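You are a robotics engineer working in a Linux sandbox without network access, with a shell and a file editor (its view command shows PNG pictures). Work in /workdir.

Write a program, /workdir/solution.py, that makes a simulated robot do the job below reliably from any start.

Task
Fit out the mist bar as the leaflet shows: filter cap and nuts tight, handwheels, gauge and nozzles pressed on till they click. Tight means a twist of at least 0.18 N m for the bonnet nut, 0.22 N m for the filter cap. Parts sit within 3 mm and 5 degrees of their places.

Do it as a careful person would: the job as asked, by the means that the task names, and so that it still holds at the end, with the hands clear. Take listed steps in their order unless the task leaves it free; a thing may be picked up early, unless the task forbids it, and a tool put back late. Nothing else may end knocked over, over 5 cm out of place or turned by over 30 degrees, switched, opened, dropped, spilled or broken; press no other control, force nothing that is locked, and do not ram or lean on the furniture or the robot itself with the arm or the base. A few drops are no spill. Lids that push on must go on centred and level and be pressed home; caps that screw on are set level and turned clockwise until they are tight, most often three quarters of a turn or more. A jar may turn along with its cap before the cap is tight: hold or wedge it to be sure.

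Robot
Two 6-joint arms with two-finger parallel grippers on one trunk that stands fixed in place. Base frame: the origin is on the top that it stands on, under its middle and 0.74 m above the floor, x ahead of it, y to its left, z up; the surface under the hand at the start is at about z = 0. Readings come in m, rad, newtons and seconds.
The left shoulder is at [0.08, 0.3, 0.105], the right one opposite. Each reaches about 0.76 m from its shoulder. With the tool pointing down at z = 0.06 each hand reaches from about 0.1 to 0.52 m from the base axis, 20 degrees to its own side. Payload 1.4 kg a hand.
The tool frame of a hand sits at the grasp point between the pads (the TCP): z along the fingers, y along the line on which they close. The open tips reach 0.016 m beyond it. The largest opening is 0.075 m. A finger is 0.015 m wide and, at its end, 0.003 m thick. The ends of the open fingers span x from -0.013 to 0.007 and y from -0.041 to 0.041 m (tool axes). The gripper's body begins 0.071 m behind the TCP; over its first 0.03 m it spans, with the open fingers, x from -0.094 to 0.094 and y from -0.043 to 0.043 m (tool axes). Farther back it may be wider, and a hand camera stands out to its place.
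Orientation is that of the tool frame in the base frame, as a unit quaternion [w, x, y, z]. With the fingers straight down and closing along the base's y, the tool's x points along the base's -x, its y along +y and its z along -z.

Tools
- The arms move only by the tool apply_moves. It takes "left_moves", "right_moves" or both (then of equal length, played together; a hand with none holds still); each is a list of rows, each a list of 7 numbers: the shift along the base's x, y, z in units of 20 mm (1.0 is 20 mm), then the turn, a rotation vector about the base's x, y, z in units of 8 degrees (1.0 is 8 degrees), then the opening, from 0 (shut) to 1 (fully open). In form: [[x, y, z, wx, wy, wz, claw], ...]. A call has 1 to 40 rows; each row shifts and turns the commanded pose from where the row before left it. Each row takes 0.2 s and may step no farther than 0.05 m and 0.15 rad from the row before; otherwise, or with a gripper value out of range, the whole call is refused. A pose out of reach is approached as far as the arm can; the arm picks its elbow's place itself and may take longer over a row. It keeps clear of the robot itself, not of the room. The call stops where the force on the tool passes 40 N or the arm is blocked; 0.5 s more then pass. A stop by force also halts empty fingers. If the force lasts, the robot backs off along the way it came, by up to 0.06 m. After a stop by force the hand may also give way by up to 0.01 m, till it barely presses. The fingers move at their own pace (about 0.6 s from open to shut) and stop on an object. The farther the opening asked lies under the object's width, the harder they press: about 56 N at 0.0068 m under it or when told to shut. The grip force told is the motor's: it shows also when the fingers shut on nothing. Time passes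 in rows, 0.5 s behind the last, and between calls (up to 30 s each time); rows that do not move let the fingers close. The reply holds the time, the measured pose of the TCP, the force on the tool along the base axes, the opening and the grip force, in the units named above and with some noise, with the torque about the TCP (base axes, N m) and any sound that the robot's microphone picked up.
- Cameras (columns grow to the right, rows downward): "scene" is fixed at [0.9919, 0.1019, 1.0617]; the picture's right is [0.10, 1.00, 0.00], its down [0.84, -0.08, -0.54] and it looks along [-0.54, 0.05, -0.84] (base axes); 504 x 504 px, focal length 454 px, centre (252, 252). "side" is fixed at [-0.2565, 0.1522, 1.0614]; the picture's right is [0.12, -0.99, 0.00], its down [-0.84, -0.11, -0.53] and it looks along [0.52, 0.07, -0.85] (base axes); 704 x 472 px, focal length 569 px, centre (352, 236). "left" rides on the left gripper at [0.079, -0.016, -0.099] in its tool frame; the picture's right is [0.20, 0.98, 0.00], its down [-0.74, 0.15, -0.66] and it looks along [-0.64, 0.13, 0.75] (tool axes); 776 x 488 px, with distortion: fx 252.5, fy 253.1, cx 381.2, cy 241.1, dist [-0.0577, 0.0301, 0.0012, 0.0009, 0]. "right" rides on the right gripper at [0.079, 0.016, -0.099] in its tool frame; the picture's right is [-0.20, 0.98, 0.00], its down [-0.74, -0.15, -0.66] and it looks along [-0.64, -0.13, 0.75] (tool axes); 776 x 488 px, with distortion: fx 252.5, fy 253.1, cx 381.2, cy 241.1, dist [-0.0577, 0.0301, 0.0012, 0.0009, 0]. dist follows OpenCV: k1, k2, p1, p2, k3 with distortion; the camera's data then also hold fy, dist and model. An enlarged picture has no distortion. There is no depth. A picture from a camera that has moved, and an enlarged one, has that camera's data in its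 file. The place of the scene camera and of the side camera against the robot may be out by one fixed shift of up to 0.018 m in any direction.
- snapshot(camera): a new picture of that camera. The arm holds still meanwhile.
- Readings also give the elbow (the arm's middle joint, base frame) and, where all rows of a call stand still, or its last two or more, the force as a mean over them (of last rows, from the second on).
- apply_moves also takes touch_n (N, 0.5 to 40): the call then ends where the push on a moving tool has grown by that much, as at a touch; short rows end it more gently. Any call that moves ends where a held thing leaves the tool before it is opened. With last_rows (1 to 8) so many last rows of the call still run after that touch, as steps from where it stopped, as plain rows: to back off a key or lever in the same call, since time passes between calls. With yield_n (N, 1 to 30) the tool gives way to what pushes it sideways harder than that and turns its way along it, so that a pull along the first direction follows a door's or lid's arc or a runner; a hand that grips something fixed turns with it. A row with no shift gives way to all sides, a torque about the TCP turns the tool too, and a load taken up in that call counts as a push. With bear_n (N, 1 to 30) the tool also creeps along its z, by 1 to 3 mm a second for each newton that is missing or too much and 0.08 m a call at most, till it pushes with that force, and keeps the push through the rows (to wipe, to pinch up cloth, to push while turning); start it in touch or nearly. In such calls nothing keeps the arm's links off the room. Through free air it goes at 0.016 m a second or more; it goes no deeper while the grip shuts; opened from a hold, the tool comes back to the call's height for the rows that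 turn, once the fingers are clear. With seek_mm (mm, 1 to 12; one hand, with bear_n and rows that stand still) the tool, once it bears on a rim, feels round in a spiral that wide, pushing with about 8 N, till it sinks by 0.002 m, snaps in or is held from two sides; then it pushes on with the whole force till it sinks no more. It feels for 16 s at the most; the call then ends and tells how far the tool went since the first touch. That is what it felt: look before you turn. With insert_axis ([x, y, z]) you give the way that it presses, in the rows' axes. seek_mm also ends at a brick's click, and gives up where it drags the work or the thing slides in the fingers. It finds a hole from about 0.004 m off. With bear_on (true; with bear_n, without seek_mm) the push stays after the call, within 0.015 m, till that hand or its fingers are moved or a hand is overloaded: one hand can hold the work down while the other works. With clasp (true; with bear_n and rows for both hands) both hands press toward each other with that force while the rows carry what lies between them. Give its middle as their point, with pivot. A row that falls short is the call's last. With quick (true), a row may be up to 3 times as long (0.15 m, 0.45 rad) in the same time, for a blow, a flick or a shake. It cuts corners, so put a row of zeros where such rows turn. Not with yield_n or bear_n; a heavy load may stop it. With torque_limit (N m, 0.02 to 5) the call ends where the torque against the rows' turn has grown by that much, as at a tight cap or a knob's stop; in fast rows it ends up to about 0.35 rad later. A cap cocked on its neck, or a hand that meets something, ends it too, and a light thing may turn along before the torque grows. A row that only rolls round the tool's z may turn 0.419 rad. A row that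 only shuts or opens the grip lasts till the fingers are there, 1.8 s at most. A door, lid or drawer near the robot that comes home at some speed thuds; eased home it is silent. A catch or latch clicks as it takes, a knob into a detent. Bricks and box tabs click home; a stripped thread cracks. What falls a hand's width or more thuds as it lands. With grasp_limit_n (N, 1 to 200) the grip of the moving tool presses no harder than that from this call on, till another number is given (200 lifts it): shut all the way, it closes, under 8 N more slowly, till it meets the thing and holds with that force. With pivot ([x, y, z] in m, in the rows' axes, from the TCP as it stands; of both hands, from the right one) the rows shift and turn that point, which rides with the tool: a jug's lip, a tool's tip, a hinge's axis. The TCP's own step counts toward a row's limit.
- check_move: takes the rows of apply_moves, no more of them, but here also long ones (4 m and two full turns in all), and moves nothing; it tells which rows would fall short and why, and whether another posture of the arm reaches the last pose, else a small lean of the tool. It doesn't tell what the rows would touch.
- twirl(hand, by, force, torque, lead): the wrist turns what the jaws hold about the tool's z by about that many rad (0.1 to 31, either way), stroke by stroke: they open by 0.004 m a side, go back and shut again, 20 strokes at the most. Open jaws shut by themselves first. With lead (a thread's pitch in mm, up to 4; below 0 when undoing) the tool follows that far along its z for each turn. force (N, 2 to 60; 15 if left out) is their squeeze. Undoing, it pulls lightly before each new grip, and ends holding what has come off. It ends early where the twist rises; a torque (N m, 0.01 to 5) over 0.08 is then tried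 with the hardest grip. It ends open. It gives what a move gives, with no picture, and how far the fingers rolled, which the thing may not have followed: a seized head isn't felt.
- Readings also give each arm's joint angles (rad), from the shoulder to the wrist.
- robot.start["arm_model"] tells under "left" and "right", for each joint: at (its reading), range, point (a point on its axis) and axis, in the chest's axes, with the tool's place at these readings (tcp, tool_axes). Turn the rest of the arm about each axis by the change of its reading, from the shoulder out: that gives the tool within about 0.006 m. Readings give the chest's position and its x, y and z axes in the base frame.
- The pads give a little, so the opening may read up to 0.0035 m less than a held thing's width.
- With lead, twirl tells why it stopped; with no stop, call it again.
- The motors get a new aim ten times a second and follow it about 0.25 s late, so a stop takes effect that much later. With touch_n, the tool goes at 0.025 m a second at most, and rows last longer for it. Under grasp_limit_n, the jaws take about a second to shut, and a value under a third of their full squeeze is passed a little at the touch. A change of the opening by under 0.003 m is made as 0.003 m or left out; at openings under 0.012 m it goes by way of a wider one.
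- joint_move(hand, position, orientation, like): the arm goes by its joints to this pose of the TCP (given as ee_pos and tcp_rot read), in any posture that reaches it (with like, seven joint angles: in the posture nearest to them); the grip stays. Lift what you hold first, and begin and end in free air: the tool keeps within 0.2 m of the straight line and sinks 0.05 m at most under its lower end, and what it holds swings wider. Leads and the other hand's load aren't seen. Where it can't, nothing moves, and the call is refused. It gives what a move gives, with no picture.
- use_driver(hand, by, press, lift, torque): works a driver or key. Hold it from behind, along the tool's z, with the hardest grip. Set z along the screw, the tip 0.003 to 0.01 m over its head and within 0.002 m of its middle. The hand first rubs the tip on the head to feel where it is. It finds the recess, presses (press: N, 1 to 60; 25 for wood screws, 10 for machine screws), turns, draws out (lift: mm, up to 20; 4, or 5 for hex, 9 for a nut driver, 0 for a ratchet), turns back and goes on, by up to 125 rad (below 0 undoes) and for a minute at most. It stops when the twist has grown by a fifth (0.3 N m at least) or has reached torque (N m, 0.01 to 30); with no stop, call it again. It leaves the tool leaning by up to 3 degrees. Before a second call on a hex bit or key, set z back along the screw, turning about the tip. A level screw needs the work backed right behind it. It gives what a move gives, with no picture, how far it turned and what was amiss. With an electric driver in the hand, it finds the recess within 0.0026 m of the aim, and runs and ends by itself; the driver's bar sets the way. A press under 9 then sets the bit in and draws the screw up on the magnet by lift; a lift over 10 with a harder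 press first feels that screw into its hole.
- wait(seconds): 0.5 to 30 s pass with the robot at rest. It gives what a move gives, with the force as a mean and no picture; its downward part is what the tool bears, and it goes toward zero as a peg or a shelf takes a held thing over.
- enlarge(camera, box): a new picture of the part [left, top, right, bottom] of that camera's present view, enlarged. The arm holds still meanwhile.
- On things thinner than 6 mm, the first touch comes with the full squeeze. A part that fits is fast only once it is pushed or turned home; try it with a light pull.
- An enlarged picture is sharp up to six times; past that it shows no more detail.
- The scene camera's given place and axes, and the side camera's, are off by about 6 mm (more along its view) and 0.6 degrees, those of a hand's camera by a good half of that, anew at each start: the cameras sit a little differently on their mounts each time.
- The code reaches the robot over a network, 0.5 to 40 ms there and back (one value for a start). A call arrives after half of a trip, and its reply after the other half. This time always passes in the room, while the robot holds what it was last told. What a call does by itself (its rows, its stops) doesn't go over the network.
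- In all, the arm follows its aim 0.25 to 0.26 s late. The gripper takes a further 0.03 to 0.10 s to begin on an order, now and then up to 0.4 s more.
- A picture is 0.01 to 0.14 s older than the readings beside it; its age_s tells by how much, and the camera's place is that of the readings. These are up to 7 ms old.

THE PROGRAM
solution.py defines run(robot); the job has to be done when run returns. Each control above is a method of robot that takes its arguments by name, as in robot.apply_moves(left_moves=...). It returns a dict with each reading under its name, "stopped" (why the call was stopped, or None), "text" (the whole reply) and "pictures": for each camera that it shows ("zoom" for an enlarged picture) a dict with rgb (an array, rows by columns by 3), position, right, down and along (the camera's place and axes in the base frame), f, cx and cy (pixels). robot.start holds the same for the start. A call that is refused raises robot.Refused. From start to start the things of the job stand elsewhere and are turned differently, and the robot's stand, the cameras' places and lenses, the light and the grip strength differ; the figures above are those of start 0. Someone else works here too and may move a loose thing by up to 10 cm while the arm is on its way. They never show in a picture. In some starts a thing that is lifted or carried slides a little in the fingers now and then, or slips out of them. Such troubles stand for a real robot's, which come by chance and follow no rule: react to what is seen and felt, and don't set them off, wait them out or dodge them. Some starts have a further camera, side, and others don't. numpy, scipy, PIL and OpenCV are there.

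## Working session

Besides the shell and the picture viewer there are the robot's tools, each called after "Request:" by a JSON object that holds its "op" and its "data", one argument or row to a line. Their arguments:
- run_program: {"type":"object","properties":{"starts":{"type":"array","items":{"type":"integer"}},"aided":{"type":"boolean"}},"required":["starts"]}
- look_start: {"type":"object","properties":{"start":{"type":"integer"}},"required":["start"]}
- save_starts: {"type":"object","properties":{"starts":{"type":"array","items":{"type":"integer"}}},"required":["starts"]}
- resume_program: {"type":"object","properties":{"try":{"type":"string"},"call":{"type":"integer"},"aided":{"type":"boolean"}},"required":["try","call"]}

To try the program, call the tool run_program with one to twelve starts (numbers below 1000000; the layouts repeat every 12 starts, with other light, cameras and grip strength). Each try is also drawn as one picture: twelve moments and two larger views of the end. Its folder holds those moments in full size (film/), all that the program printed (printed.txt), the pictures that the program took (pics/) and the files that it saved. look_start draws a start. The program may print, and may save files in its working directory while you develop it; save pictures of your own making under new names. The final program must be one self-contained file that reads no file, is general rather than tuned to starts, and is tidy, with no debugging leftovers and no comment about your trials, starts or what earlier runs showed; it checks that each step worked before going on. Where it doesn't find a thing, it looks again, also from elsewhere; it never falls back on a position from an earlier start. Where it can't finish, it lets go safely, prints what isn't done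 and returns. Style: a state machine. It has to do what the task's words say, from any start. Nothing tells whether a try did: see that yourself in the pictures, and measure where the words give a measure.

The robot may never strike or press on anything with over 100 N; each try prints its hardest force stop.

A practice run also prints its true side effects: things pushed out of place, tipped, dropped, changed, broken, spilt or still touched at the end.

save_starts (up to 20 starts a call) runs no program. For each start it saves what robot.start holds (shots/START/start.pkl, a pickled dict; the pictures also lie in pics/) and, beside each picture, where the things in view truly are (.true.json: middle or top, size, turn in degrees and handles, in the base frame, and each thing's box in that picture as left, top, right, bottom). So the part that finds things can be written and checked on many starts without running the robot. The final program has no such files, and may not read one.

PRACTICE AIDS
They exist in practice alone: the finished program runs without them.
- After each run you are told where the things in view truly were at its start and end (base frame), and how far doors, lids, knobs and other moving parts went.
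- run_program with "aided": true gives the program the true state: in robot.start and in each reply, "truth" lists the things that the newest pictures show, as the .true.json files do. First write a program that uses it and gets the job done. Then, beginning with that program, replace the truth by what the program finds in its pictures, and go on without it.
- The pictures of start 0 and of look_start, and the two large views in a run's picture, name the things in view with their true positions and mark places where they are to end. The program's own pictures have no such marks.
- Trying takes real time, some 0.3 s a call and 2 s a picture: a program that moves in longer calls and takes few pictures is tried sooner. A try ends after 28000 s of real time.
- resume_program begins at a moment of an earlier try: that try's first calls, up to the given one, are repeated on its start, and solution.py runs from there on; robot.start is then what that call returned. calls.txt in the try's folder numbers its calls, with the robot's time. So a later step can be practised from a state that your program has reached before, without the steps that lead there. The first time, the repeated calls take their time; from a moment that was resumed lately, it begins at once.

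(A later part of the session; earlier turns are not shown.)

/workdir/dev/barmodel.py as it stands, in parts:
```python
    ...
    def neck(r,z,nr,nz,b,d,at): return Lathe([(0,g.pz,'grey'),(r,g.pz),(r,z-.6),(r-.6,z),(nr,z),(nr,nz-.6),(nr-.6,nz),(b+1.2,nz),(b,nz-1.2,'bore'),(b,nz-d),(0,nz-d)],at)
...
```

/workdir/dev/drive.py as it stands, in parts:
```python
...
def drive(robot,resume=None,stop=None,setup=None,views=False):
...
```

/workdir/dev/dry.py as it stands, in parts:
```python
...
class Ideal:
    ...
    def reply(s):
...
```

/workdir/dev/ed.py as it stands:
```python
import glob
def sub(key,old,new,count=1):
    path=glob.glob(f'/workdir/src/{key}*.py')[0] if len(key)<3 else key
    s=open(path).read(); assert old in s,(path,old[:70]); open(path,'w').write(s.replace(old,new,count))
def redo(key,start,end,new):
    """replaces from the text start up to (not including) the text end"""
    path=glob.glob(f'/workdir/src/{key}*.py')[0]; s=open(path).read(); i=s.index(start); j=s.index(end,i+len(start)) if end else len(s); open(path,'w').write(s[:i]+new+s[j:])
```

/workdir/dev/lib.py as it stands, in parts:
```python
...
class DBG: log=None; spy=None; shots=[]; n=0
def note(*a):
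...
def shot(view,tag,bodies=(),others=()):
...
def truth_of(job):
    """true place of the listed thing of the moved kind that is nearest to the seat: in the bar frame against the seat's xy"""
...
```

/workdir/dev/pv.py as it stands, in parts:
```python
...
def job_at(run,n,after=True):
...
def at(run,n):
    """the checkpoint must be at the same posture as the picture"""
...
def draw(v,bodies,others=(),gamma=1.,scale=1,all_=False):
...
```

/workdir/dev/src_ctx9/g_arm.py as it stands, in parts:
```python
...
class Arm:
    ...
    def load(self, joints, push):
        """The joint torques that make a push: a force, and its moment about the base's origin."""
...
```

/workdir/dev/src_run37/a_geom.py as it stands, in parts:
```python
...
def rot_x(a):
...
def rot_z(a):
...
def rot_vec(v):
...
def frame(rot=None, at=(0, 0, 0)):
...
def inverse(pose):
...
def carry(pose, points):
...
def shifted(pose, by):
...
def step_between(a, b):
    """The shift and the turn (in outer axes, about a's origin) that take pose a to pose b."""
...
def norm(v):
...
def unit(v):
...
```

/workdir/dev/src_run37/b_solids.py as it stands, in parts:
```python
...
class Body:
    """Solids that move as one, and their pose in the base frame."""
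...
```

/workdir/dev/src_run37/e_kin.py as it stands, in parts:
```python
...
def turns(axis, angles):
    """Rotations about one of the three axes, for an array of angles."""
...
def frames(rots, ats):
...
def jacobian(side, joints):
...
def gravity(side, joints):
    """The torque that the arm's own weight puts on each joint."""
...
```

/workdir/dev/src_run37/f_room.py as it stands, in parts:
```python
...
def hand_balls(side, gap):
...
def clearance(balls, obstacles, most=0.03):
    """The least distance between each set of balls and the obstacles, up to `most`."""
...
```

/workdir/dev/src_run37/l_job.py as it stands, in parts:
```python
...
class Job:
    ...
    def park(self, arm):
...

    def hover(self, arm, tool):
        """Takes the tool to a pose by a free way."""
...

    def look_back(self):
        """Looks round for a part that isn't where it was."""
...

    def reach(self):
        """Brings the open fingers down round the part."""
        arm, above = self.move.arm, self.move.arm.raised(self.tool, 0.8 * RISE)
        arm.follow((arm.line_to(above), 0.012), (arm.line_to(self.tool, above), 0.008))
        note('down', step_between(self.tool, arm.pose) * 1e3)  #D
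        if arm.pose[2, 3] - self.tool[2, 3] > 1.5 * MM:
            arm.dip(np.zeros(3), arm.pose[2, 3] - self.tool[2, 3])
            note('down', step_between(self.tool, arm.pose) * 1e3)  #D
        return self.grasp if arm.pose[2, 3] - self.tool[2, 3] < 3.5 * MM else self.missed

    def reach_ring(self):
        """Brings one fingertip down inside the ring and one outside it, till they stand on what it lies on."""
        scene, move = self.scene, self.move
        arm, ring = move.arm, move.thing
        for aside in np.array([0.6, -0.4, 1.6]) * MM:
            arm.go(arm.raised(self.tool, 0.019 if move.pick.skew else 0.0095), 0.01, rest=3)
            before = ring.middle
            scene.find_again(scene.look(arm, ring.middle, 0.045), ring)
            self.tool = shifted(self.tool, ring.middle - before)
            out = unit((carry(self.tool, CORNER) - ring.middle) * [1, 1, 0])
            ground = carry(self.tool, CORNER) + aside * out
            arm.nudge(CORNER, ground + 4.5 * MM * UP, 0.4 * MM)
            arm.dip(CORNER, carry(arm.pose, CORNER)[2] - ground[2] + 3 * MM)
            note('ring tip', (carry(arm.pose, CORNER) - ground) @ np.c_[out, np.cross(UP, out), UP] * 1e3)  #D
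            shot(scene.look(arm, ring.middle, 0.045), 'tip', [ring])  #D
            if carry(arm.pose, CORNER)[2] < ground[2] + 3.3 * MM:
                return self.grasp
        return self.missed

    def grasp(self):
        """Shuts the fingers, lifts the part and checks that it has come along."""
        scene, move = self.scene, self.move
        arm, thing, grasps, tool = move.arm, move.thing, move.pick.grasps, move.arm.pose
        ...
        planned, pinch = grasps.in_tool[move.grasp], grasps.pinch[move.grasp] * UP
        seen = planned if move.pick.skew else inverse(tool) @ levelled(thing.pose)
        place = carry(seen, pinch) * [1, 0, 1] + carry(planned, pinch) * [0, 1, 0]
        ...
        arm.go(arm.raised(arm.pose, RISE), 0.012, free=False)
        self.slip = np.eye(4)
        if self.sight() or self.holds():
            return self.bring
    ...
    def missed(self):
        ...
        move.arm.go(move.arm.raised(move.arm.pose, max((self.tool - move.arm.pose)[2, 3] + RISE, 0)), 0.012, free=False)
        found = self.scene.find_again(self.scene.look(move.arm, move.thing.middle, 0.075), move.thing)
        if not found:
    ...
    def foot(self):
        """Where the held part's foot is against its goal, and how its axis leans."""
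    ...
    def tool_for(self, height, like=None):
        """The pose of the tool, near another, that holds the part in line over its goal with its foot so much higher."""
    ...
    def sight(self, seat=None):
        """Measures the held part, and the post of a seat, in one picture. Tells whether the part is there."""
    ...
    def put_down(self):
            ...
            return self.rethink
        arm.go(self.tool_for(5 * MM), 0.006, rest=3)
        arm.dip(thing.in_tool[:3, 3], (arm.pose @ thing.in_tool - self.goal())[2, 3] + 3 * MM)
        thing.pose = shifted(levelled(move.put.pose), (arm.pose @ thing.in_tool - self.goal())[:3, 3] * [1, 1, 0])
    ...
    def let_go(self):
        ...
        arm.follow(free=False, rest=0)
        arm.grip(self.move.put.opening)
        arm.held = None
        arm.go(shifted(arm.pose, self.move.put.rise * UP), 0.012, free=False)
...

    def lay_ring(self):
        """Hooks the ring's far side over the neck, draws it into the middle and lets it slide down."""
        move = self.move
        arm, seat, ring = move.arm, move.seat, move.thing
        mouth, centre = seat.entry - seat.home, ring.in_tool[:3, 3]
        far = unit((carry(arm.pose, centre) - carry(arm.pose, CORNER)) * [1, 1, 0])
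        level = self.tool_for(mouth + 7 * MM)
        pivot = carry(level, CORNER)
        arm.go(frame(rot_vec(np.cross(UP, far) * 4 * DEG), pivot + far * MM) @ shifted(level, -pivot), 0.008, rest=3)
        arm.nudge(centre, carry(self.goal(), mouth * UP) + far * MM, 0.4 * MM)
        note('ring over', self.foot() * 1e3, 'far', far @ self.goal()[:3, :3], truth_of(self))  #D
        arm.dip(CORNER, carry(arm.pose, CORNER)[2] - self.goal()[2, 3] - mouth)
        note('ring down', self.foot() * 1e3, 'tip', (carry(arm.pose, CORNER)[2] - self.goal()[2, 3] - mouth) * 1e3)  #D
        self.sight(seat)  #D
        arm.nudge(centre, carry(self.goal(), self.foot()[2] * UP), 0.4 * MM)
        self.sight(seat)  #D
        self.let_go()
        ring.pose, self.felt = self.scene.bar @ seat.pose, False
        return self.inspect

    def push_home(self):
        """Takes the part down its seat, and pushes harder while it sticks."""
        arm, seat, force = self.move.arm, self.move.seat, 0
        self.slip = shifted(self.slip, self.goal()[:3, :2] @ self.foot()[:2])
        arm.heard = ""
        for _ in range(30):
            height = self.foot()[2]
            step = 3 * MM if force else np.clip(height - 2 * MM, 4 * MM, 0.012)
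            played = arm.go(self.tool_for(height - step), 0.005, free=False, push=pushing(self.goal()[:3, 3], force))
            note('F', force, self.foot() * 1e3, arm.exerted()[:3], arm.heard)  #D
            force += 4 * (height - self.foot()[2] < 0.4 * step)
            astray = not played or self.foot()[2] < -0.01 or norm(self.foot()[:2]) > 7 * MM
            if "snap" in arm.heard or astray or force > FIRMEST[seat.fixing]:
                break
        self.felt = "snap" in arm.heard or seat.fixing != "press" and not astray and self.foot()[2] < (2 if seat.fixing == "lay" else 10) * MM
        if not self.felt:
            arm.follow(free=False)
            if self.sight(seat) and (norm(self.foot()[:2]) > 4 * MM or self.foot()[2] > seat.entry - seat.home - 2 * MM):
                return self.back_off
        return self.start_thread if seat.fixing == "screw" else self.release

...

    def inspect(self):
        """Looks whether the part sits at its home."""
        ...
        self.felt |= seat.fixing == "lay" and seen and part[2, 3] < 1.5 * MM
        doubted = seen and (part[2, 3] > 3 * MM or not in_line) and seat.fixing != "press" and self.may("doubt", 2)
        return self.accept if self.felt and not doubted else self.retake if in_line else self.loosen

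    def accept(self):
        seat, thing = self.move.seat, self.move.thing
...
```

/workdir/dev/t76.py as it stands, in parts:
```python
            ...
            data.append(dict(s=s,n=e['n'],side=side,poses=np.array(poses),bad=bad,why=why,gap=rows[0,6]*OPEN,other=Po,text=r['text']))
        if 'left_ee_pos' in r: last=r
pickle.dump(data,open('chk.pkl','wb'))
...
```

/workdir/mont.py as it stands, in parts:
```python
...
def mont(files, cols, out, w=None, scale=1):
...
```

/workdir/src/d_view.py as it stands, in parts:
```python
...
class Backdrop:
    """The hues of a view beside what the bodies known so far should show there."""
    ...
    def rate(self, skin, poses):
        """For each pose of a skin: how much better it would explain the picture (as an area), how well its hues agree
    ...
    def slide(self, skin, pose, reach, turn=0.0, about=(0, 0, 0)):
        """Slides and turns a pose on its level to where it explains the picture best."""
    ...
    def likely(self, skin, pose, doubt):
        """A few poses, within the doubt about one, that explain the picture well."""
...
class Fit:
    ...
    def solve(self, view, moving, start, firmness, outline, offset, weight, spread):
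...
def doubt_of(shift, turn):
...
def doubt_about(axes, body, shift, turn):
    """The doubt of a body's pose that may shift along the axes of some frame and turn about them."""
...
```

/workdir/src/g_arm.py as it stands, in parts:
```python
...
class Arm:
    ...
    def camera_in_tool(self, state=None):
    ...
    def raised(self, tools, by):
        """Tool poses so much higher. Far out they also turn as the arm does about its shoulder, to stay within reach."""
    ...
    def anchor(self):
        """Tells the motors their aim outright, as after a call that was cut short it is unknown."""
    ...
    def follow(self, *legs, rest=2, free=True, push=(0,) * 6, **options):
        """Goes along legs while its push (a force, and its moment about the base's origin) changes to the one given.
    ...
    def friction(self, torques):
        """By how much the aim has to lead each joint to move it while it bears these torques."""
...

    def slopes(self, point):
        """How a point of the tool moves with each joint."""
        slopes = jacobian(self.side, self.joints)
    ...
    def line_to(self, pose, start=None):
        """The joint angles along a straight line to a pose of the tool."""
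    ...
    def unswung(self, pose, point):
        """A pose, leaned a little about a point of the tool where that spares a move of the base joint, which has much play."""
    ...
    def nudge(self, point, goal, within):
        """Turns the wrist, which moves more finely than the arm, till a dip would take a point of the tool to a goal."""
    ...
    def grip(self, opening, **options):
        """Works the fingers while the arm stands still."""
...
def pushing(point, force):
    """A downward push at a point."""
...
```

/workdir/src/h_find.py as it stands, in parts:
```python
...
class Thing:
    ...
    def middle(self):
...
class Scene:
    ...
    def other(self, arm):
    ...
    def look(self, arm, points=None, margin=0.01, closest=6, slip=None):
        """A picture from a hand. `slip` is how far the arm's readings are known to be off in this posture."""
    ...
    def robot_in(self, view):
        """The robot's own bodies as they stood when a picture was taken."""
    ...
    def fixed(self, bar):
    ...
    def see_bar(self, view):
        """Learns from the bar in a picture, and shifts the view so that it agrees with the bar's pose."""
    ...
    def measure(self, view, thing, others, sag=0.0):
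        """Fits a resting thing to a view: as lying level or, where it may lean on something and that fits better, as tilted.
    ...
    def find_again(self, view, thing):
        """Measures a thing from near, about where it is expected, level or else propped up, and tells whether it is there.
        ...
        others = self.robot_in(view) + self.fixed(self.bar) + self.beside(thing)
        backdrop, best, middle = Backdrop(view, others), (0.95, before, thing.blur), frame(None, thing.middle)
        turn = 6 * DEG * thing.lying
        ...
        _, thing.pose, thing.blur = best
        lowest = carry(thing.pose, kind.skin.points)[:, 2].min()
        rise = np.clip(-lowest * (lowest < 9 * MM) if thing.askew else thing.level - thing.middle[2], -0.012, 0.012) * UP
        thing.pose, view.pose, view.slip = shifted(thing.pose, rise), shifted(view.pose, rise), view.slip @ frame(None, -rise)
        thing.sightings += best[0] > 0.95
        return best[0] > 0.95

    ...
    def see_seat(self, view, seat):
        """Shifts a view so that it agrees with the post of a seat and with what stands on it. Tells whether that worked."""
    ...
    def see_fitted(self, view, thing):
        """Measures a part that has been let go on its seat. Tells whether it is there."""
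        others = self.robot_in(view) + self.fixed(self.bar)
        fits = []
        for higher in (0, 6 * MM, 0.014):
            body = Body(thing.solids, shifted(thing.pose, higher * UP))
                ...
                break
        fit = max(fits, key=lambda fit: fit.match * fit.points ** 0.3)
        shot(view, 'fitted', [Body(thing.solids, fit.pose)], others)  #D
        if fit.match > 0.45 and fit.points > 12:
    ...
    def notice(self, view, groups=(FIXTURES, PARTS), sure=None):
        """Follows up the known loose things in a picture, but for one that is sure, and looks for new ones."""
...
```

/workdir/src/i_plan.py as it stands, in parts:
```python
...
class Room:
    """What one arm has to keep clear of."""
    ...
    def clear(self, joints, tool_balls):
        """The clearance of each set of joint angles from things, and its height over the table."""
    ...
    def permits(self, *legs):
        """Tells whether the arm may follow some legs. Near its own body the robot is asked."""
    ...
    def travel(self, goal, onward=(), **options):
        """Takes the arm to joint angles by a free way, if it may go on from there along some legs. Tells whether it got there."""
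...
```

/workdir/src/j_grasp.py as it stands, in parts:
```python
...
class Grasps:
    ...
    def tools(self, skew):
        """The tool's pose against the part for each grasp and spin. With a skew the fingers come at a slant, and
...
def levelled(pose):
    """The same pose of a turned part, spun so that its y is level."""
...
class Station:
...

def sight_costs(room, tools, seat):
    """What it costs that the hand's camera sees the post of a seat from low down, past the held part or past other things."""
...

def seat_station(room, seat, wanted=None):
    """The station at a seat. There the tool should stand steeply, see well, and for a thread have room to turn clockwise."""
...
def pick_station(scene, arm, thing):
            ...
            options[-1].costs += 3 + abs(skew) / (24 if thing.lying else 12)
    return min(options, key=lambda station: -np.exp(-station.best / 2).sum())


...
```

View /workdir/v/m.png

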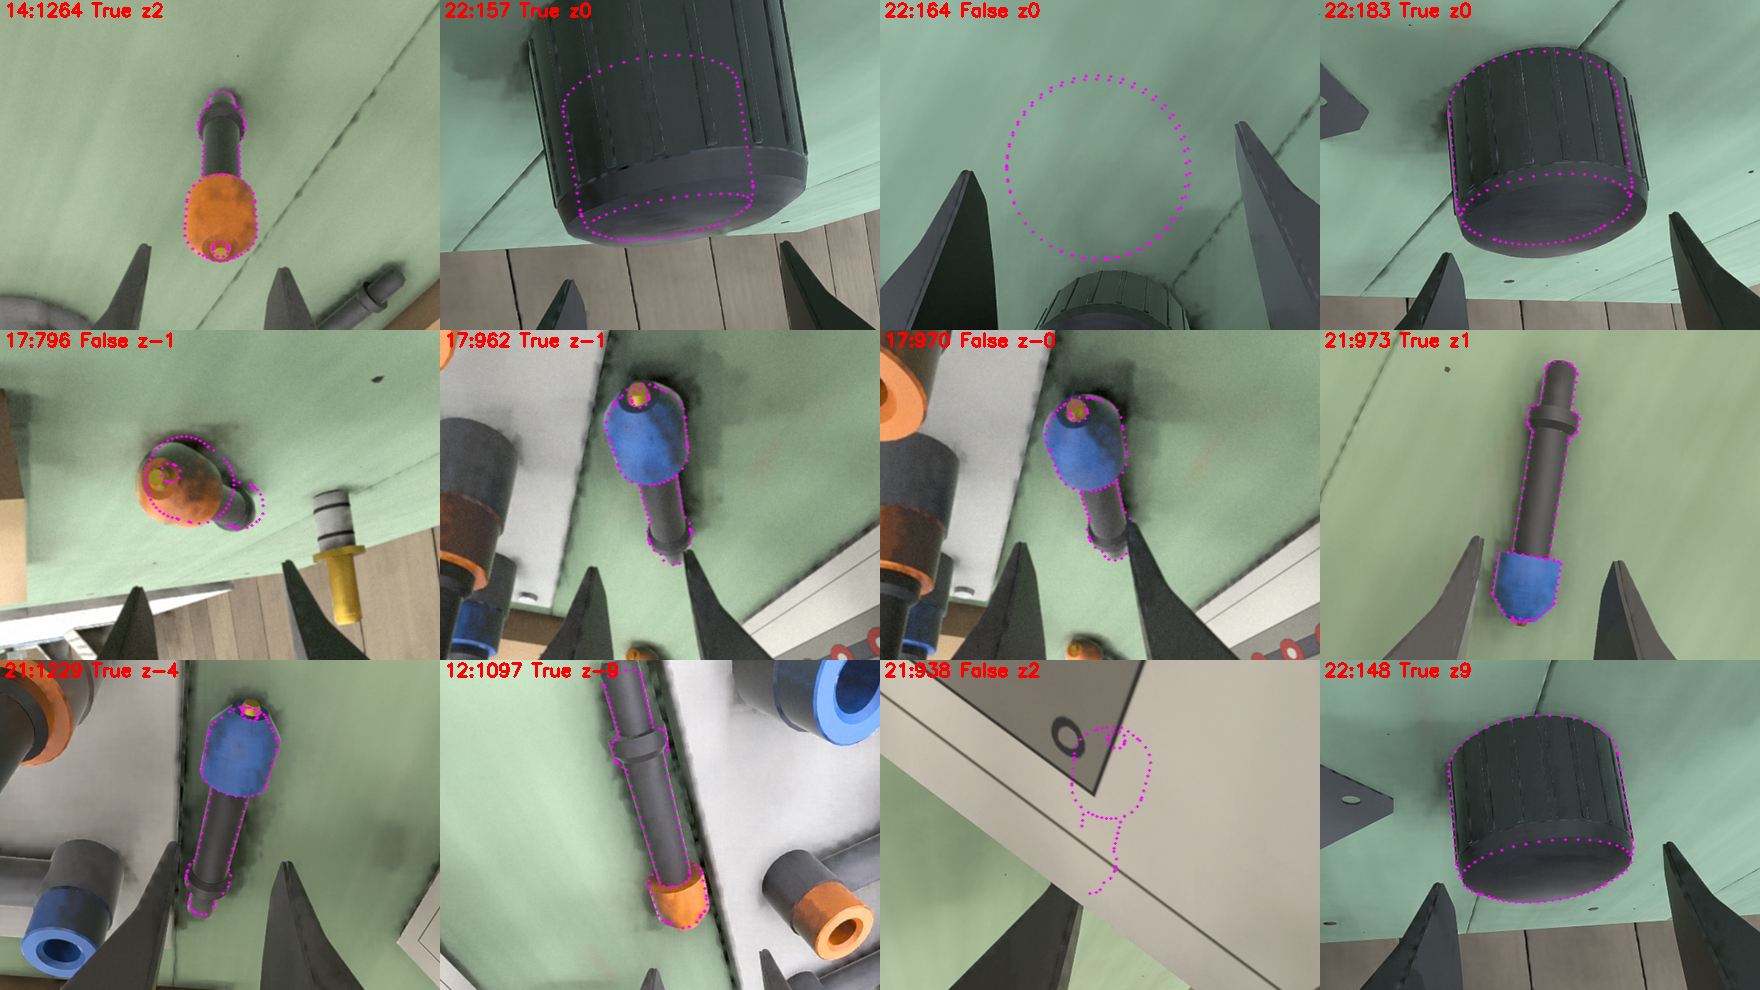

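```bash
cd /workdir/dev; python - <<'EOF'
from ed import *
redo('h','        backdrop, best, middle = Backdrop','        lowest = carry(thing.pose','''        backdrop, best, middle = Backdrop(view, others), (0.8, before, thing.blur), frame(None, thing.middle)
        turn = 6 * DEG * thing.lying

        def guesses():
            yield before, 1.45
            yield backdrop.slide(kind.skin, before, 0.012, turn, kind.middle), 1.35
            for tilt in (0.3 * DEG, 12 * DEG):
                for pose in backdrop.likely(kind.skin, before, doubt_about(middle, before, [0.01, 0.01, 0.005], [tilt, tilt, turn + tilt])):
                    yield pose, 1.25
            yield backdrop.slide(kind.skin, before, 0.035, 2 * turn, kind.middle), 0

        for thing.pose, enough in guesses():
            match = self.measure(view, thing, others, 4 * MM) and self.measure(view, thing, others, 4 * MM)
            _, (agree,), (seen,) = backdrop.rate(kind.skin, thing.pose[None])
            note('again', kind.name, enough, match, agree, (thing.pose - before)[:3, 3] * 1e3)  #D
            credible = seen > 0.3 and (match or abs(thing.middle[2] - middle[2, 3]) < MM)
            score = (max(match, 0.15) + agree - 0.2 * thing.askew * (not thing.lying)) * bool(credible)
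            best = max(best, (score, thing.pose, thing.blur), key=lambda found: found[0])
            if best[0] > enough:
                break
        found, thing.pose, thing.blur = best[0] > 0.8, *best[1:]
''')
sub('h','''        thing.sightings += best[0] > 0.95
        return best[0] > 0.95''','''        thing.sightings += found
        return found''')

# sight cost at picks
redo('j','def sight_costs','def seat_station','''def hidden(room, tools, point, radius):
    """How much (0 to 1) other things hide a point from the hand's camera; those within a radius of it don't count."""
    way = (tools @ room.arm.camera_in_tool())[..., :3, 3] - point
    shares = np.minimum(np.arange(radius, 0.14, 0.008) / np.linalg.norm(way[..., :2], axis=-1)[..., None], 1)
    points = point + way[..., None, :] * shares[..., None]
    return np.clip(0.5 - clearance(np.concatenate([points, np.zeros(points.shape[:-1] + (1,))], -1), room.things, 6 * MM) / 0.012, 0, 1)


def sight_costs(room, tools, seat):
    """What it costs that the hand's camera sees the post of a seat from low down, past the held part or past other things."""
    post = carry(room.scene.bar @ seat.pose, (min(seat.entry, 0.06) - 5 * MM - seat.home) * UP)
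    way = (tools @ room.arm.camera_in_tool())[..., :3, 3] - post
    slope = np.interp(np.arctan2(way[..., 2], np.linalg.norm(way[..., :2], axis=-1)) / DEG, (20, 45, 66, 78), (4, 0, 0, 8))
    return 4 * hidden(room, tools, post, 0.036) + slope * (seat.kind is not RING)


''')
sub('j','''    return min(options, key=lambda station: -np.exp(-station.best / 2).sum())
''','''    station = min(options, key=lambda station: -np.exp(-station.best / 2).sum())
    live = np.isfinite(station.costs)
    if live.any():
        station.costs[live] += 5 * hidden(room, arm.raised(station.tools[live], RISE), thing.middle, 0.02)
    return station
''')

# arm
sub('g','''    def slopes(self, point):
        """How a point of the tool''','''    def doubt_in_height(self, tool):
        """By how much the shoulder's friction may leave the tool above or below a pose."""
        joints = self.solve(tool)[0]
        return 2 * MM + self.friction(gravity(self.side, joints))[1] * abs(jacobian(self.side, joints)[2, 1]) / 2

    def slopes(self, point):
        """How a point of the tool''')

redo('l','    def hover(self','    def look_back','''    def hover(self, arm, tool, then=None):
        """Takes the tool to a pose by a free way, if it may then go straight on to another."""
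        joints, inside = arm.solve(tool)
        onward = [] if then is None else [(arm.line_to(then, tool), SLOW)]
        return inside > 0 and Room(self.scene, arm).travel(joints, onward, rest=3)

    # ------------------------------------------------------------ picking up

    def approach(self):
        move = self.move
        arm, self.tool = move.arm, move.pick.tool(move.grasp)
        self.park(self.scene.other(arm))
        arm.anchor()
        if Room(self.scene, arm).clear(arm.joints[None], hand_balls(arm.side, move.pick.opening))[0][0] > 4 * MM or self.park(arm):
            arm.grip(move.pick.opening)
        if self.hover(arm, arm.raised(self.tool, RISE), self.tool):
            return self.aim
        note('NO WAY')  #D
        arm.failures.append((self.tool, 8))
        self.tries[self.seat, "move"] -= 0.75
        return self.choose

    def aim(self):
        """Measures the part and its neighbours from above it, and checks that the grasp is still a good one."""
        scene, move = self.scene, self.move
        arm, thing, planned = move.arm, move.thing, move.pick.tool(move.grasp)
        for count in range(4):
            view = scene.look(arm, thing.middle, 0.075)
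            scene.see_bar(view)
            found = scene.find_again(view, thing)
            shot(view, 'pick', [thing])  #D
            if not found:
                arm.failures.append((planned, 2))
                return self.look_back
            if count == 0:
                scene.notice(view, sure=thing)
            wanted = levelled(thing.pose) @ inverse(move.pick.pose) @ planned
            note('seen', (wanted - planned)[:3, 3] * 1e3, 'slip', (view.slip @ wanted - wanted)[:3, 3] * 1e3, 'arm off', step_between(arm.raised(view.slip @ wanted, RISE), arm.pose) * 1e3)  #D
            if norm(step_between(planned, wanted) * [1, 1, 1, 0.2, 0.2, 0.2]) > 0.03 or not move.pick.allows(scene, thing, wanted, move.grasp):
                return self.choose
            self.slip, wanted = view.slip, view.slip @ wanted
            self.tool, off = arm.unswung(wanted, (0, 0, 0.009)), norm((wanted - arm.pose)[:2, 3])
            if off < 6 * MM and (self.tool is not wanted or count == 3):
                if Room(scene, arm).permits((arm.line_to(self.tool), SLOW)):
                    return self.reach_ring if thing.kind is RING else self.reach
                break
            if not (self.hover(arm, arm.raised(wanted, RISE)) if off > 0.01 else arm.go(arm.raised(wanted, RISE), rest=3)):
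                break
        arm.failures.append((planned, 8))
        return self.choose

''')
redo('l','    def reach(self):','    def grasp(self):','''    def reach(self):
        """Brings the open fingers down round the part, the last bit by feel."""
        arm, goal = self.move.arm, carry(self.tool, TIP)
        above, near = arm.raised(self.tool, 0.8 * RISE), arm.raised(self.tool, arm.doubt_in_height(self.tool))
        arm.follow((arm.line_to(above), 0.012), (arm.line_to(near, above), 0.008))
        note('near', (carry(arm.pose, TIP) - goal) * 1e3, 'for', (near - self.tool)[2, 3] * 1e3)  #D
        arm.nudge(TIP, goal, 1.2 * MM)
        arm.dip(TIP, carry(arm.pose, TIP)[2] - goal[2] + 1.5 * MM * self.move.thing.lying)
        note('down', (carry(arm.pose, TIP) - goal) * 1e3, step_between(self.tool, arm.pose)[3:] / DEG)  #D
        return self.grasp if carry(arm.pose, TIP)[2] - goal[2] < 7.5 * MM else self.missed

    def reach_ring(self):
        """Brings one fingertip down inside the ring and one outside it, till they stand on what it lies on."""
        scene, move = self.scene, self.move
        arm, ring = move.arm, move.thing
        for aside in np.array([0.6, -0.4, 1.6]) * MM:
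            arm.go(arm.raised(self.tool, 0.019 if move.pick.skew else 0.0095), 0.01, rest=3)
            before, view = carry(self.slip, ring.middle), scene.look(arm, ring.middle, 0.045, slip=self.slip)
            scene.find_again(view, ring)
            self.slip, middle = view.slip, carry(view.slip, ring.middle)
            self.tool = shifted(self.tool, middle - before)
            out = unit((carry(self.tool, CORNER) - middle) * [1, 1, 0])
            ground = carry(self.tool, CORNER) + aside * out
            arm.nudge(CORNER, ground + 4.5 * MM * UP, 0.4 * MM)
            arm.dip(CORNER, carry(arm.pose, CORNER)[2] - ground[2] + 3 * MM)
            note('ring tip', (carry(arm.pose, CORNER) - ground) @ np.c_[out, np.cross(UP, out), UP] * 1e3, 'moved', (middle - before) * 1e3)  #D
            shot(scene.look(arm, ring.middle, 0.045, slip=self.slip), 'tip', [ring])  #D
            if carry(arm.pose, CORNER)[2] < ground[2] + 3.3 * MM:
                return self.grasp
        return self.missed

''')
sub('l','inverse(tool) @ levelled(thing.pose)','inverse(tool) @ self.slip @ levelled(thing.pose)')
sub('l','''        self.slip = np.eye(4)
        if self.sight() or''','''        if self.sight() or''')
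sub('l','self.scene.look(move.arm, move.thing.middle, 0.075), move.thing)','self.scene.look(move.arm, move.thing.middle, 0.075, slip=self.slip), move.thing)')
sub('l','part[2, 3] > 3 * MM or not in_line','part[2, 3] > (8 if seat.kind is SCREEN else 3) * MM or not in_line')
EOF
grep -n "permits\|reaches(" ../src/*.py
```

```text
../src/g_arm.py:179:    def reaches(self, *legs):
../src/i_plan.py:88:    def permits(self, *legs):
../src/i_plan.py:90:        return self.from_robot(self.arm.rows_of(legs), self.tool_balls()).min() > 0.03 or self.arm.reaches(*legs)
../src/i_plan.py:95:        return bool(legs) and self.permits(*legs, *onward) and self.arm.follow(*legs, **options)
../src/l_job.py:151:                if Room(scene, arm).permits((arm.line_to(self.tool), SLOW)):
```

```bash
cd /workdir/dev; python - <<'EOF'
from ed import *
redo('h','''        fits = []
        for higher in (0, 6 * MM, 0.014):''','''        fit = max(fits, key=lambda fit: fit.match * fit.points ** 0.3)
        shot(view, 'fitted''','''        fits, guesses = [], [(shifted(thing.pose, higher * MM * UP), 1 + higher / 2) for higher in (0, 6, 14)]
        if thing.kind is RING:
            cocked = thing.pose @ frames(turns(2, SPINS), np.zeros(3)) @ frame(rot_x(18 * DEG), (0, -1.3 * MM, 0.012))
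            guesses.insert(1, (cocked[np.argmax(Backdrop(view, others).rate(RING.skin, cocked)[0])], 5))
        for pose, tilt in guesses:
            fits.append(Fit(view, Body(thing.solids, pose), others, doubt_of(np.array([0.6, 0.6, 4]) * MM, tilt * DEG), 4 * MM))
            note('fitted', tilt, fits[-1].match, fits[-1].points, step_between(thing.pose, fits[-1].pose) * 1e3)  #D
            if fits[-1].match > 0.7:
                break
''')
redo('l','    def lay_ring','    def push_home','''    def lay_ring(self):
        """Hooks the ring's far side over the neck, draws it up against that and lets it slide down."""
        move = self.move
        arm, seat = move.arm, move.seat
        mouth, centre = seat.entry - seat.home, move.thing.in_tool[:3, 3]
        far = unit((carry(arm.pose, centre) - carry(arm.pose, CORNER)) * [1, 1, 0])
        level = self.tool_for(mouth + 9 * MM)
        pivot = carry(level, CORNER)
        arm.go(frame(rot_vec(np.cross(UP, far) * 7 * DEG), pivot + far * MM) @ shifted(level, -pivot), 0.008, rest=3)
        arm.nudge(centre, carry(self.goal(), mouth * UP) + far * MM, 0.4 * MM)
        note('ring over', self.foot() * 1e3, 'far', far @ self.goal()[:3, :3], truth_of(self))  #D
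        arm.dip(CORNER, carry(arm.pose, CORNER)[2] - self.goal()[2, 3] - mouth + MM)
        note('ring down', self.foot() * 1e3, 'tip', (carry(arm.pose, CORNER)[2] - self.goal()[2, 3] - mouth) * 1e3)  #D
        arm.nudge(centre, carry(self.goal(), self.foot()[2] * UP) - 1.5 * MM * far, 0.4 * MM)
        self.sight(seat)  #D
        self.let_go()
        return self.inspect_ring

    def inspect_ring(self):
        """Looks whether the ring has slid down the neck."""
        self.move.thing.pose = self.scene.bar @ self.move.seat.pose
        seen, part = self.see_let_go()
        if not seen or norm(part[:2, 3]) > 4 * MM:
            return self.loosen
        if part[2, 3] < 7 * MM and norm(part[:2, 2]) < 9 * DEG:
            return self.accept
        return self.press_ring if norm(part[:2, 2]) > 4 * DEG and self.may("press", 3, self.move) else self.loosen

    def press_ring(self):
        """With a fingertip, presses the side of a cocked ring that has stayed on the rim down past it."""
        scene, move = self.scene, self.move
        arm, ring, station = move.arm, move.thing, seat_station(Room(scene, move.arm), move.seat)
        high = unit(-ring.pose[:3, 2] * [1, 1, 0])
        along = ((station.tools @ np.r_[CORNER, 1])[..., :3] - station.pose[:3, 3]) @ high / RING_MIDDLE
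        costs = station.costs + 40 * np.abs(1 - along)
        tool = shifted(station.tools[np.unravel_index(np.argmin(costs), costs.shape)], MM * high)
        arm.grip(0, grasp_limit_n=10)
        if not np.isfinite(costs).any() or not self.hover(arm, shifted(self.slip @ tool, 0.025 * UP)):
            return self.loosen
        self.see_let_go()
        arm.go(shifted(self.slip @ tool, 9 * MM * UP), 0.008, rest=3)
        goal = carry(self.slip @ tool, CORNER) - 0.01 * UP
        arm.nudge(CORNER, goal + 0.01 * UP, 0.5 * MM)
        arm.dip(CORNER, carry(arm.pose, CORNER)[2] - goal[2])
        note('ring pressed', (carry(arm.pose, CORNER) - goal) * 1e3)  #D
        if carry(arm.pose, CORNER)[2] > goal[2] + 3 * MM:
            arm.go(shifted(arm.pose, -4 * MM * UP), 0.004, free=False, push=pushing(goal, 4))
            note('ring pressed', (carry(arm.pose, CORNER) - goal) * 1e3)  #D
            arm.follow(free=False, rest=0)
        arm.go(shifted(self.slip @ tool, 0.03 * UP), 0.012, free=False)
        return self.inspect_ring

''')
redo('l','    def inspect(self):','    def accept','''    def see_let_go(self):
        """Measures the part that has been let go on its seat. Tells whether it is there, and its pose against its home."""
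        scene, seat, thing = self.scene, self.move.seat, self.move.thing
        view = scene.look(self.move.arm, carry(self.goal(), [(0, 0, thing.kind.height), (0, 0, 0.02 - seat.home)]), 0.03, slip=self.slip)
        scene.loose.append(thing)
        if scene.see_seat(view, seat):
            self.slip = view.slip
        scene.loose.remove(thing)
        seen = scene.see_fitted(view, thing)
        part = inverse(scene.bar @ seat.pose) @ thing.pose
        note('INSPECT', thing.kind.name, 'felt', self.felt, 'seen', seen, part[:3, 3] * 1e3, part[:2, 2] / DEG, truth_of(self))  #D
        return seen, part

    def inspect(self):
        """Looks whether the part sits at its home."""
        seat, (seen, part) = self.move.seat, self.see_let_go()
        in_line = norm(part[:2, 3]) < 4 * MM and norm(part[:2, 2]) < 9 * DEG
        self.felt |= seat.fixing == "lay" and seen and part[2, 3] < 1.5 * MM
        high = part[2, 3] > (8 if seat.kind is SCREEN else 3) * MM
        doubted = seen and (high or not in_line) and seat.fixing != "press" and self.may("doubt", 2)
        return self.accept if self.felt and not doubted else self.retake if in_line else self.loosen

''')
sub('l','        arm.grip(self.move.put.opening)\n        arm.held = None','        arm.grip(max(self.move.put.opening, 0.011))\n        arm.held = None')
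sub('l','''        arm.go(self.tool_for(5 * MM), 0.006, rest=3)
        arm.dip(thing.in_tool[:3, 3], (arm.pose @ thing.in_tool - self.goal())[2, 3] + 3 * MM)''','''        arm.go(self.tool_for(2 * MM + arm.doubt_in_height(self.tool_for(0))), 0.006, rest=3)
        arm.dip(thing.in_tool[:3, 3], (arm.pose @ thing.in_tool - self.goal())[2, 3] + 9 * MM)
        note('put down', (arm.pose @ thing.in_tool - self.goal())[:3, 3] * 1e3)  #D''')
EOF
cat > t88.py <<'EOF'
from pv import *
import lib
ims=[]
for a in ('15:208','21:181','12:0','13:0','14:0','16:0','18:0','20:0','22:0','23:0'):
    s,n=map(int,a.split(':')); run=f'037_start{s}'
    if not n: n=int([l for l in open(f'/workdir/runs/{run}/log.txt') if 'INSPECT sealing' in l][0].split()[0])
    job,v=at(run,n); sc=job.scene; th=job.move.thing; seat=job.move.seat
    sc.fitted=[t for t in sc.fitted if t is not th]; sc.loose=[t for t in sc.loose if t is not th]; th.pose=sc.bar@seat.pose; v.pose=inverse(job.slip)@v.pose
    calls=[]; lib.note=lambda *a: calls.append(a); ok=sc.see_fitted(v,th); part=inverse(sc.bar@seat.pose)@th.pose
    print(a,ok,(part[:3,3]*1e3).round(1),(part[:2,2]/DEG).round(),' '.join(f'{c[2]:.2f}' for c in calls))
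EOF
python t88.py
```

```text
15:208 False [0. 0. 0.] [0. 0.] 0.36 0.38 0.31 0.35
21:181 True [ 0.5 -0.8  9.7] [-11. -12.] 0.34 0.61 0.33 0.23
12:0 True [ 0.7 -1.1  0.5] [ 0. -0.] 0.77
13:0 True [ 0.9  0.3 -0.8] [1. 1.] 0.78
14:0 False [0. 0. 0.] [0. 0.] 0.39 0.43 0.26 0.29
16:0 True [ 1.2 -1.6 -0.3] [ 0. -1.] 0.79
18:0 True [ 1.   1.  -0.4] [ 1. -0.] 0.51 0.23 0.55 0.18
20:0 True [ 0.3  0.9 -0.5] [-0.  1.] 0.83
22:0 True [ 0.5 -0.3  0. ] [-1. -0.] 0.74
23:0 True [ 0.6  0.9 -1.3] [ 0. -0.] 0.57 0.22 0.13 0.11
```

```bash
cd /workdir/dev; cat > t88.py <<'EOF'
from pv import *
import lib
ims=[]
for a in ('15:208','21:181','14:0','18:0','23:0','12:0'):
    s,n=map(int,a.split(':')); run=f'037_start{s}'
    if not n: n=int([l for l in open(f'/workdir/runs/{run}/log.txt') if 'INSPECT sealing' in l][0].split()[0])
    job,v=at(run,n); sc=job.scene; th=job.move.thing; seat=job.move.seat or STEPS[1][0]
    job0=job_at(run,n-1,False); sc=job0.scene; th=job0.move.thing; v.arm=job0.move.arm; v.arm.held=None; th.pose=sc.bar@seat.pose; v.pose=inverse(job0.slip)@v.pose
    sc.loose.append(th); sc.see_seat(v,seat); sc.loose.remove(th)
    calls=[]; lib.note=lambda *a: calls.append(a); ok=sc.see_fitted(v,th); part=inverse(sc.bar@seat.pose)@th.pose
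    print(a,ok,(part[:3,3]*1e3).round(1),(part[:2,2]/DEG).round(),' '.join(f'{c[2]:.2f}' for c in calls))
    cocked = sc.bar@seat.pose @ frames(turns(2, SPINS), np.zeros(3)) @ frame(rot_x(18 * DEG), (0, -1.3 * MM, 0.012)); others=sc.robot_in(v)+sc.fixed(sc.bar)
    g=Backdrop(v, others).rate(RING.skin, np.r_[cocked,[sc.bar@seat.pose]]); print(g[1][:-1:3].round(2),g[1][-1].round(2))
    ims.append(draw(v,[th if ok else Body(th.solids,cocked[g[0][:-1].argmax()])],others,gamma=.7,scale=.75))
mont(ims,3,'/workdir/v/m.png')
EOF
python t88.py
```

```text
15:208 True [ 0.3  0.6 11.5] [-16.   0.] 0.28 0.66 0.34 0.38
[0.59 0.64 0.67 0.76 0.6  0.6  0.51 0.61 0.92 0.99 0.69 0.49] 0.84
21:181 False [0. 0. 0.] [0. 0.] 0.42 0.37 0.26 0.30
[0.64 0.58 0.31 0.45 0.2  0.34 0.45 0.38 0.6  0.49 0.42 0.7 ] 0.91
14:0 True [ 1.  -0.1 11.7] [-10. -17.] 0.45 0.61 0.22 0.28
[0.6  0.6  0.34 0.28 0.38 0.11 0.26 0.43 0.32 0.5  0.48 0.76] 0.84
18:0 True [ 1.   1.  -0.4] [ 1. -0.] 0.51 0.23 0.55 0.18
[-0.09 -0.06 -0.07 -0.01  0.23  0.21  0.12 -0.04  0.27  0.08  0.1  -0.01] 0.94
23:0 True [ 1.1  1.4 -1.3] [ 0. -0.] 0.55 0.17 0.24 0.15
[ 0.05  0.14  0.47  0.38  0.28  0.11  0.09 -0.01 -0.03 -0.05 -0.14  0.16] 0.79
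12:0 True [ 0.2 -0.4 -0.5] [ 0. -0.] 0.76
[-0.07 -0.12 -0.23  0.29  0.43  0.62  0.61  0.39  0.42  0.18  0.06 -0.39] 1.0
```

View /workdir/v/m.png

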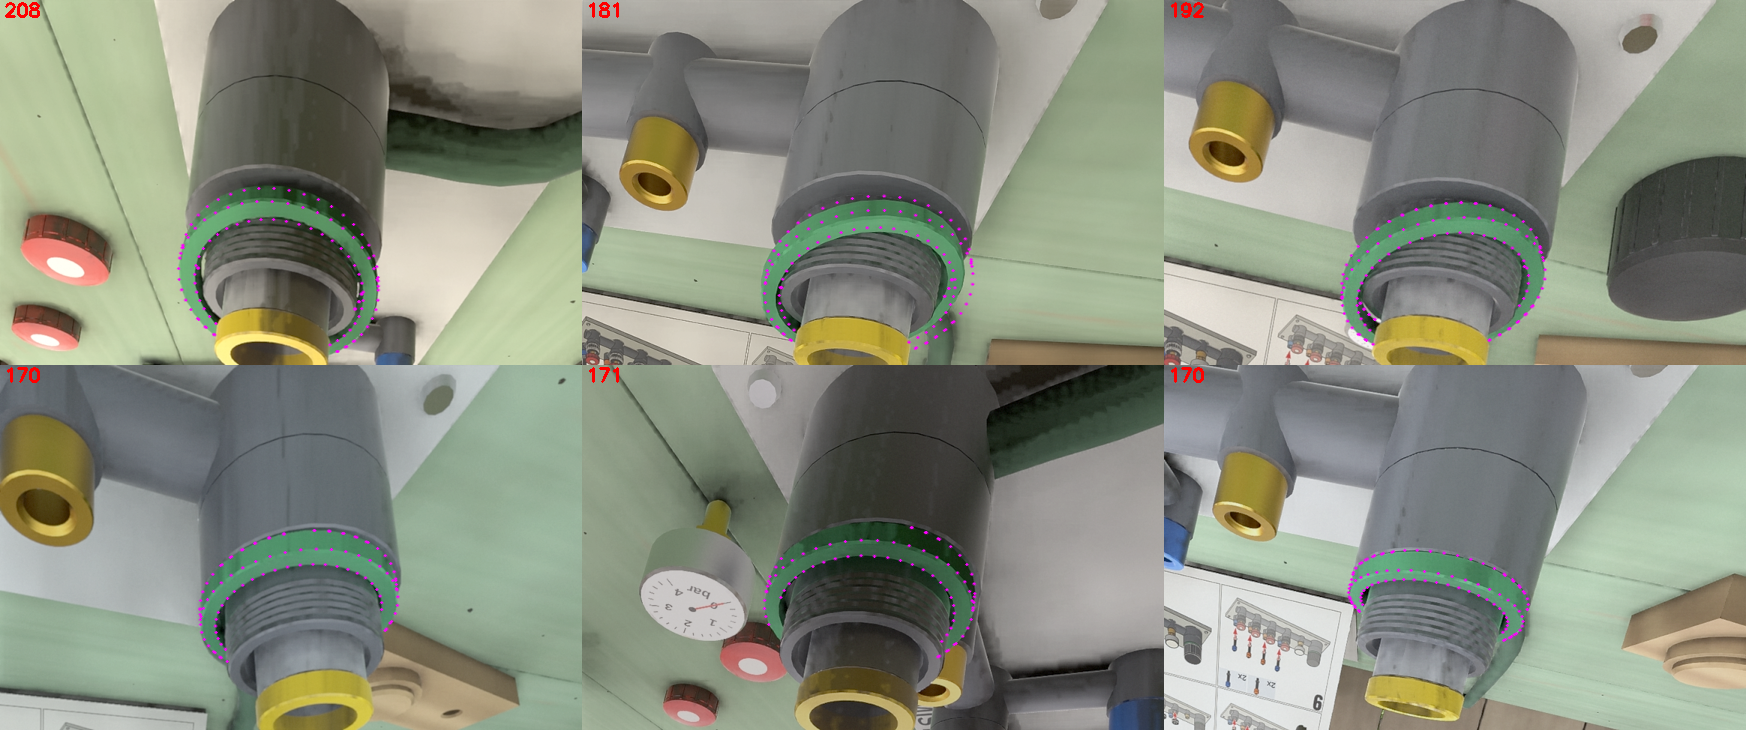

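```bash
cd /workdir/dev; grep -A12 "INSPECT sealing" ../runs/037_start14/log.txt | cut -c1-170 | head -8; python - <<'EOF'
from ed import *
sub('h','''            cocked = thing.pose @ frames(turns(2, SPINS), np.zeros(3)) @ frame(rot_x(18 * DEG), (0, -1.3 * MM, 0.012))
            guesses.insert(1, (cocked[np.argmax(Backdrop(view, others).rate(RING.skin, cocked)[0])], 5))
''','''            guesses[1:] = [(thing.pose @ frame(rot_z(spin)) @ frame(rot_x(18 * DEG), (0, -1.3 * MM, 0.011)), 6) for spin in SPINS[::3]]
''')
sub('h','doubt_of(np.array([0.6, 0.6, 4]) * MM, tilt * DEG), 4 * MM))','doubt_of(np.array([0.8, 0.8, 4]) * MM, tilt * DEG), 4 * MM))')
EOF
sed -i '/print(g\[1\]/s/print(.*$//' t88.py; python t88.py
```

```text
192 t323 INSPECT sealing ring felt False seen True [0.4 -0.1 -0.6] [0.7 -0.1] TRUE [-4.  9.] z[65. 97.] yaw -48.0 tilt 21
192 t323 > accept
192 t323 FITTED sealing ring
192 t323 > choose
192 t323 MOVE filter cap [642.4 400.6 17.5] left tilt 37.5 h [0. 0. 23.8] skew 0 cost 3.54 seat [-135. 0. 72.]
192 t323 > approach
194 t329 > aim
195 t329 again filter cap 0 0.749 0.804 [5.5 -0.1 -0.4]
15:208 True [ 0.4  0.5 11.3] [-17.   0.] 0.28 0.25 0.39 0.29 0.31 0.35 0.39 0.33 0.28 0.45 0.67 0.40 0.32
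21:181 True [ 1.4  0.2 10.6] [-11. -12.] 0.44 0.32 0.17 0.23 0.31 0.23 0.24 0.31 0.30 0.34 0.36 0.59 0.55
14:0 True [ 0.9  0.2 11.6] [-10. -17.] 0.46 0.24 0.31 0.25 0.28 0.18 0.17 0.20 0.38 0.32 0.39 0.42 0.62
18:0 True [ 1.   1.1 -0.8] [ 0. -1.] 0.51 0.17 0.25 0.28 0.19 0.23 0.25 0.27 0.15 0.09 0.12 0.17 0.17
23:0 True [ 1.1  1.4 -1.4] [ 0. -0.] 0.53 0.15 0.28 0.23 0.13 0.20 0.17 0.19 0.23 0.23 0.13 0.12 0.16
12:0 True [ 0.2 -0.5 -0.5] [ 0. -0.] 0.77
```

```bash
cd /workdir/dev; cat > resume.py <<'EOF'
"""go(robot,[(checkpoint, first state or None, stop)...]): picks the checkpoint whose readings match robot.start"""
from drive import *
def go(robot,cases):
    def gap(c):
        job=ckpt.load('/workdir/runs/'+c[0],None)[0]
        return min(norm(np.subtract(a.reply[a.side+'_ee_pos'],robot.start[a.side+'_ee_pos'])) if a.side+'_ee_pos' in robot.start else 9 for a in job.scene.arms) if 0 else sum(norm(np.subtract(a.reply[a.side+'_ee_pos'],robot.start[a.side+'_ee_pos'])) for a in job.scene.arms if a.side+'_ee_pos' in robot.start)
    path,first,stop=min(cases,key=gap) if 'left_ee_pos' in robot.start else cases[0]
    print(path); drive(robot,resume='/workdir/runs/'+path,setup=first if callable(first) else lambda job:first,stop=stop)
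def fitted(kind,n=1,limit=400):
    t=[]
    def stop(job,name):
        if DBG.spy.t: t.append(DBG.spy.t)
        return sum(x.kind is kind for x in job.scene.fitted)>=n or t and t[-1]-t[0]>limit
    return stop
EOF
ls ../runs/037_start15/c020[5-8]* ../runs/037_start21/c01[78]*insp* ../runs/037_start14/c019[0-2]*
cat > ../solution.py <<'EOF'
import sys; sys.path.insert(0,'/workdir/dev')
from resume import *
def run(robot):
    go(robot,[('037_start15/c0207_inspect.pkl','inspect_ring',fitted(RING,1,200)),('037_start21/c0180_inspect.pkl','inspect_ring',fitted(RING,1,200)),('037_start14/c0191_inspect.pkl','inspect_ring',fitted(RING,1,200))])
EOF
```

```text
../runs/037_start14/c0191_inspect.pkl
../runs/037_start14/c0192_accept.pkl
../runs/037_start14/c0192_approach.pkl
../runs/037_start14/c0192_choose.pkl
../runs/037_start15/c0207_inspect.pkl
../runs/037_start15/c0208_loosen.pkl
../runs/037_start21/c0180_inspect.pkl
```

Request:
{"op": "resume_program", "data": {
  "try": "037_start15",
  "call": 207,
  "aided": true
}}

```text
start 15: the program ran to its end; ended at 389 s after 15 calls; force stops 0; side effects: none; picture: runs/039_start15/film.png
truly, at the start (base frame, m): valve cartridge middle [0.494, -0.529, 0.029], turned 173.0 degrees; valve cartridge middle [0.34, -0.651, 0.029], turned 0.0 degrees; valve cartridge middle [0.314, -0.561, 0.029], turned -149.0 degrees; valve cartridge middle [0.25, -0.559, 0.029], turned -121.0 degrees; filter screen middle [0.571, -0.01, 0.031], turned 50.0 degrees; sealing ring middle [0.433, -0.03, 0.031], turned -88.0 degrees; bonnet nut middle [0.348, -0.049, 0.008], turned -43.0 degrees; red handwheel middle [0.11, -0.456, 0.008], turned 112.0 degrees; blue mist nozzle middle [0.278, -0.413, 0.014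], turned -180.0 degrees; bonnet nut middle [0.122, -0.169, 0.008], turned -6.0 degrees; red handwheel middle [0.148, -0.039, 0.008], turned -177.0 degrees; orange mist nozzle middle [0.467, -0.401, 0.009], turned 25.0 degrees; bonnet nut middle [0.274, -0.634, 0.008], turned 93.0 degrees; red handwheel middle [0.242, -0.271, 0.008], turned 74.0 degrees; orange mist nozzle middle [0.133, -0.583, 0.009], turned -20.0 degrees; bonnet nut middle [0.566, -0.681, 0.008], turned -5.0 degrees
truly, at the end (base frame, m): valve cartridge middle [0.494, -0.529, 0.029], turned 173.0 degrees; valve cartridge middle [0.34, -0.651, 0.029], turned 0.0 degrees; valve cartridge middle [0.314, -0.561, 0.029], turned -149.0 degrees; valve cartridge middle [0.25, -0.559, 0.029], turned -121.0 degrees; filter screen middle [0.349, -0.155, 0.071], turned 79.0 degrees; sealing ring middle [0.349, -0.154, 0.069], turned 4.0 degrees; bonnet nut middle [0.346, -0.041, 0.008], turned -36.0 degrees; red handwheel middle [0.11, -0.456, 0.008], turned 112.0 degrees; blue mist nozzle middle [0.278, -0.413, 0.014], turned -180.0 degrees; bonnet nut middle [0.122, -0.169, 0.008], turned -6.0 degrees; red handwheel middle [0.148, -0.039, 0.008], turned -177.0 degrees; orange mist nozzle middle [0.467, -0.401, 0.009], turned 25.0 degrees; bonnet nut middle [0.274, -0.634, 0.008], turned 93.0 degrees; red handwheel middle [0.242, -0.271, 0.008], turned 74.0 degrees; orange mist nozzle middle [0.133, -0.583, 0.009], turned -20.0 degrees; bonnet nut middle [0.566, -0.681, 0.008], turned -5.0 degrees
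037_start15/c0207_inspect.pkl
```

```bash
cd /workdir/dev; grep -v "fitted " ../runs/039_start15/log.txt | cut -c1-170
```

```text
207 t0 > inspect_ring
208 t0 seat 0.47 87 [2.2 -2.4 0.3]
208 t0 INSPECT sealing ring felt False seen True [0.4 0.6 11.3] [-16.4 0.9] TRUE [-6.  7.] z[69. 92.] yaw 1.0 tilt 161
208 t0 > press_ring
212 t377 seat 0.77 121 [-1.9 1.2 0.3]
212 t377 INSPECT sealing ring felt False seen True [0. 0.9 11.2] [-18.4 0.7] TRUE [-6.  7.] z[69. 92.] yaw 1.0 tilt 161
219 t386    dip 17 left -2.82 gave -1.76 calls 6 lead 0.63
220 t386 ring pressed [0.1 -1.2 -2.8]
221 t389 > inspect_ring
222 t389 seat 0.74 125 [0.3 0.4 0.8]
222 t389 INSPECT sealing ring felt False seen True [-1.1 0.1 -0.4] [-0.3 0.8] TRUE [-6.  6.] z[66. 72.] yaw 4.0 tilt 180
222 t389 > accept
222 t389 FITTED sealing ring
222 t389 > choose
222 t389 real 14 robot 11 cpu 3
```

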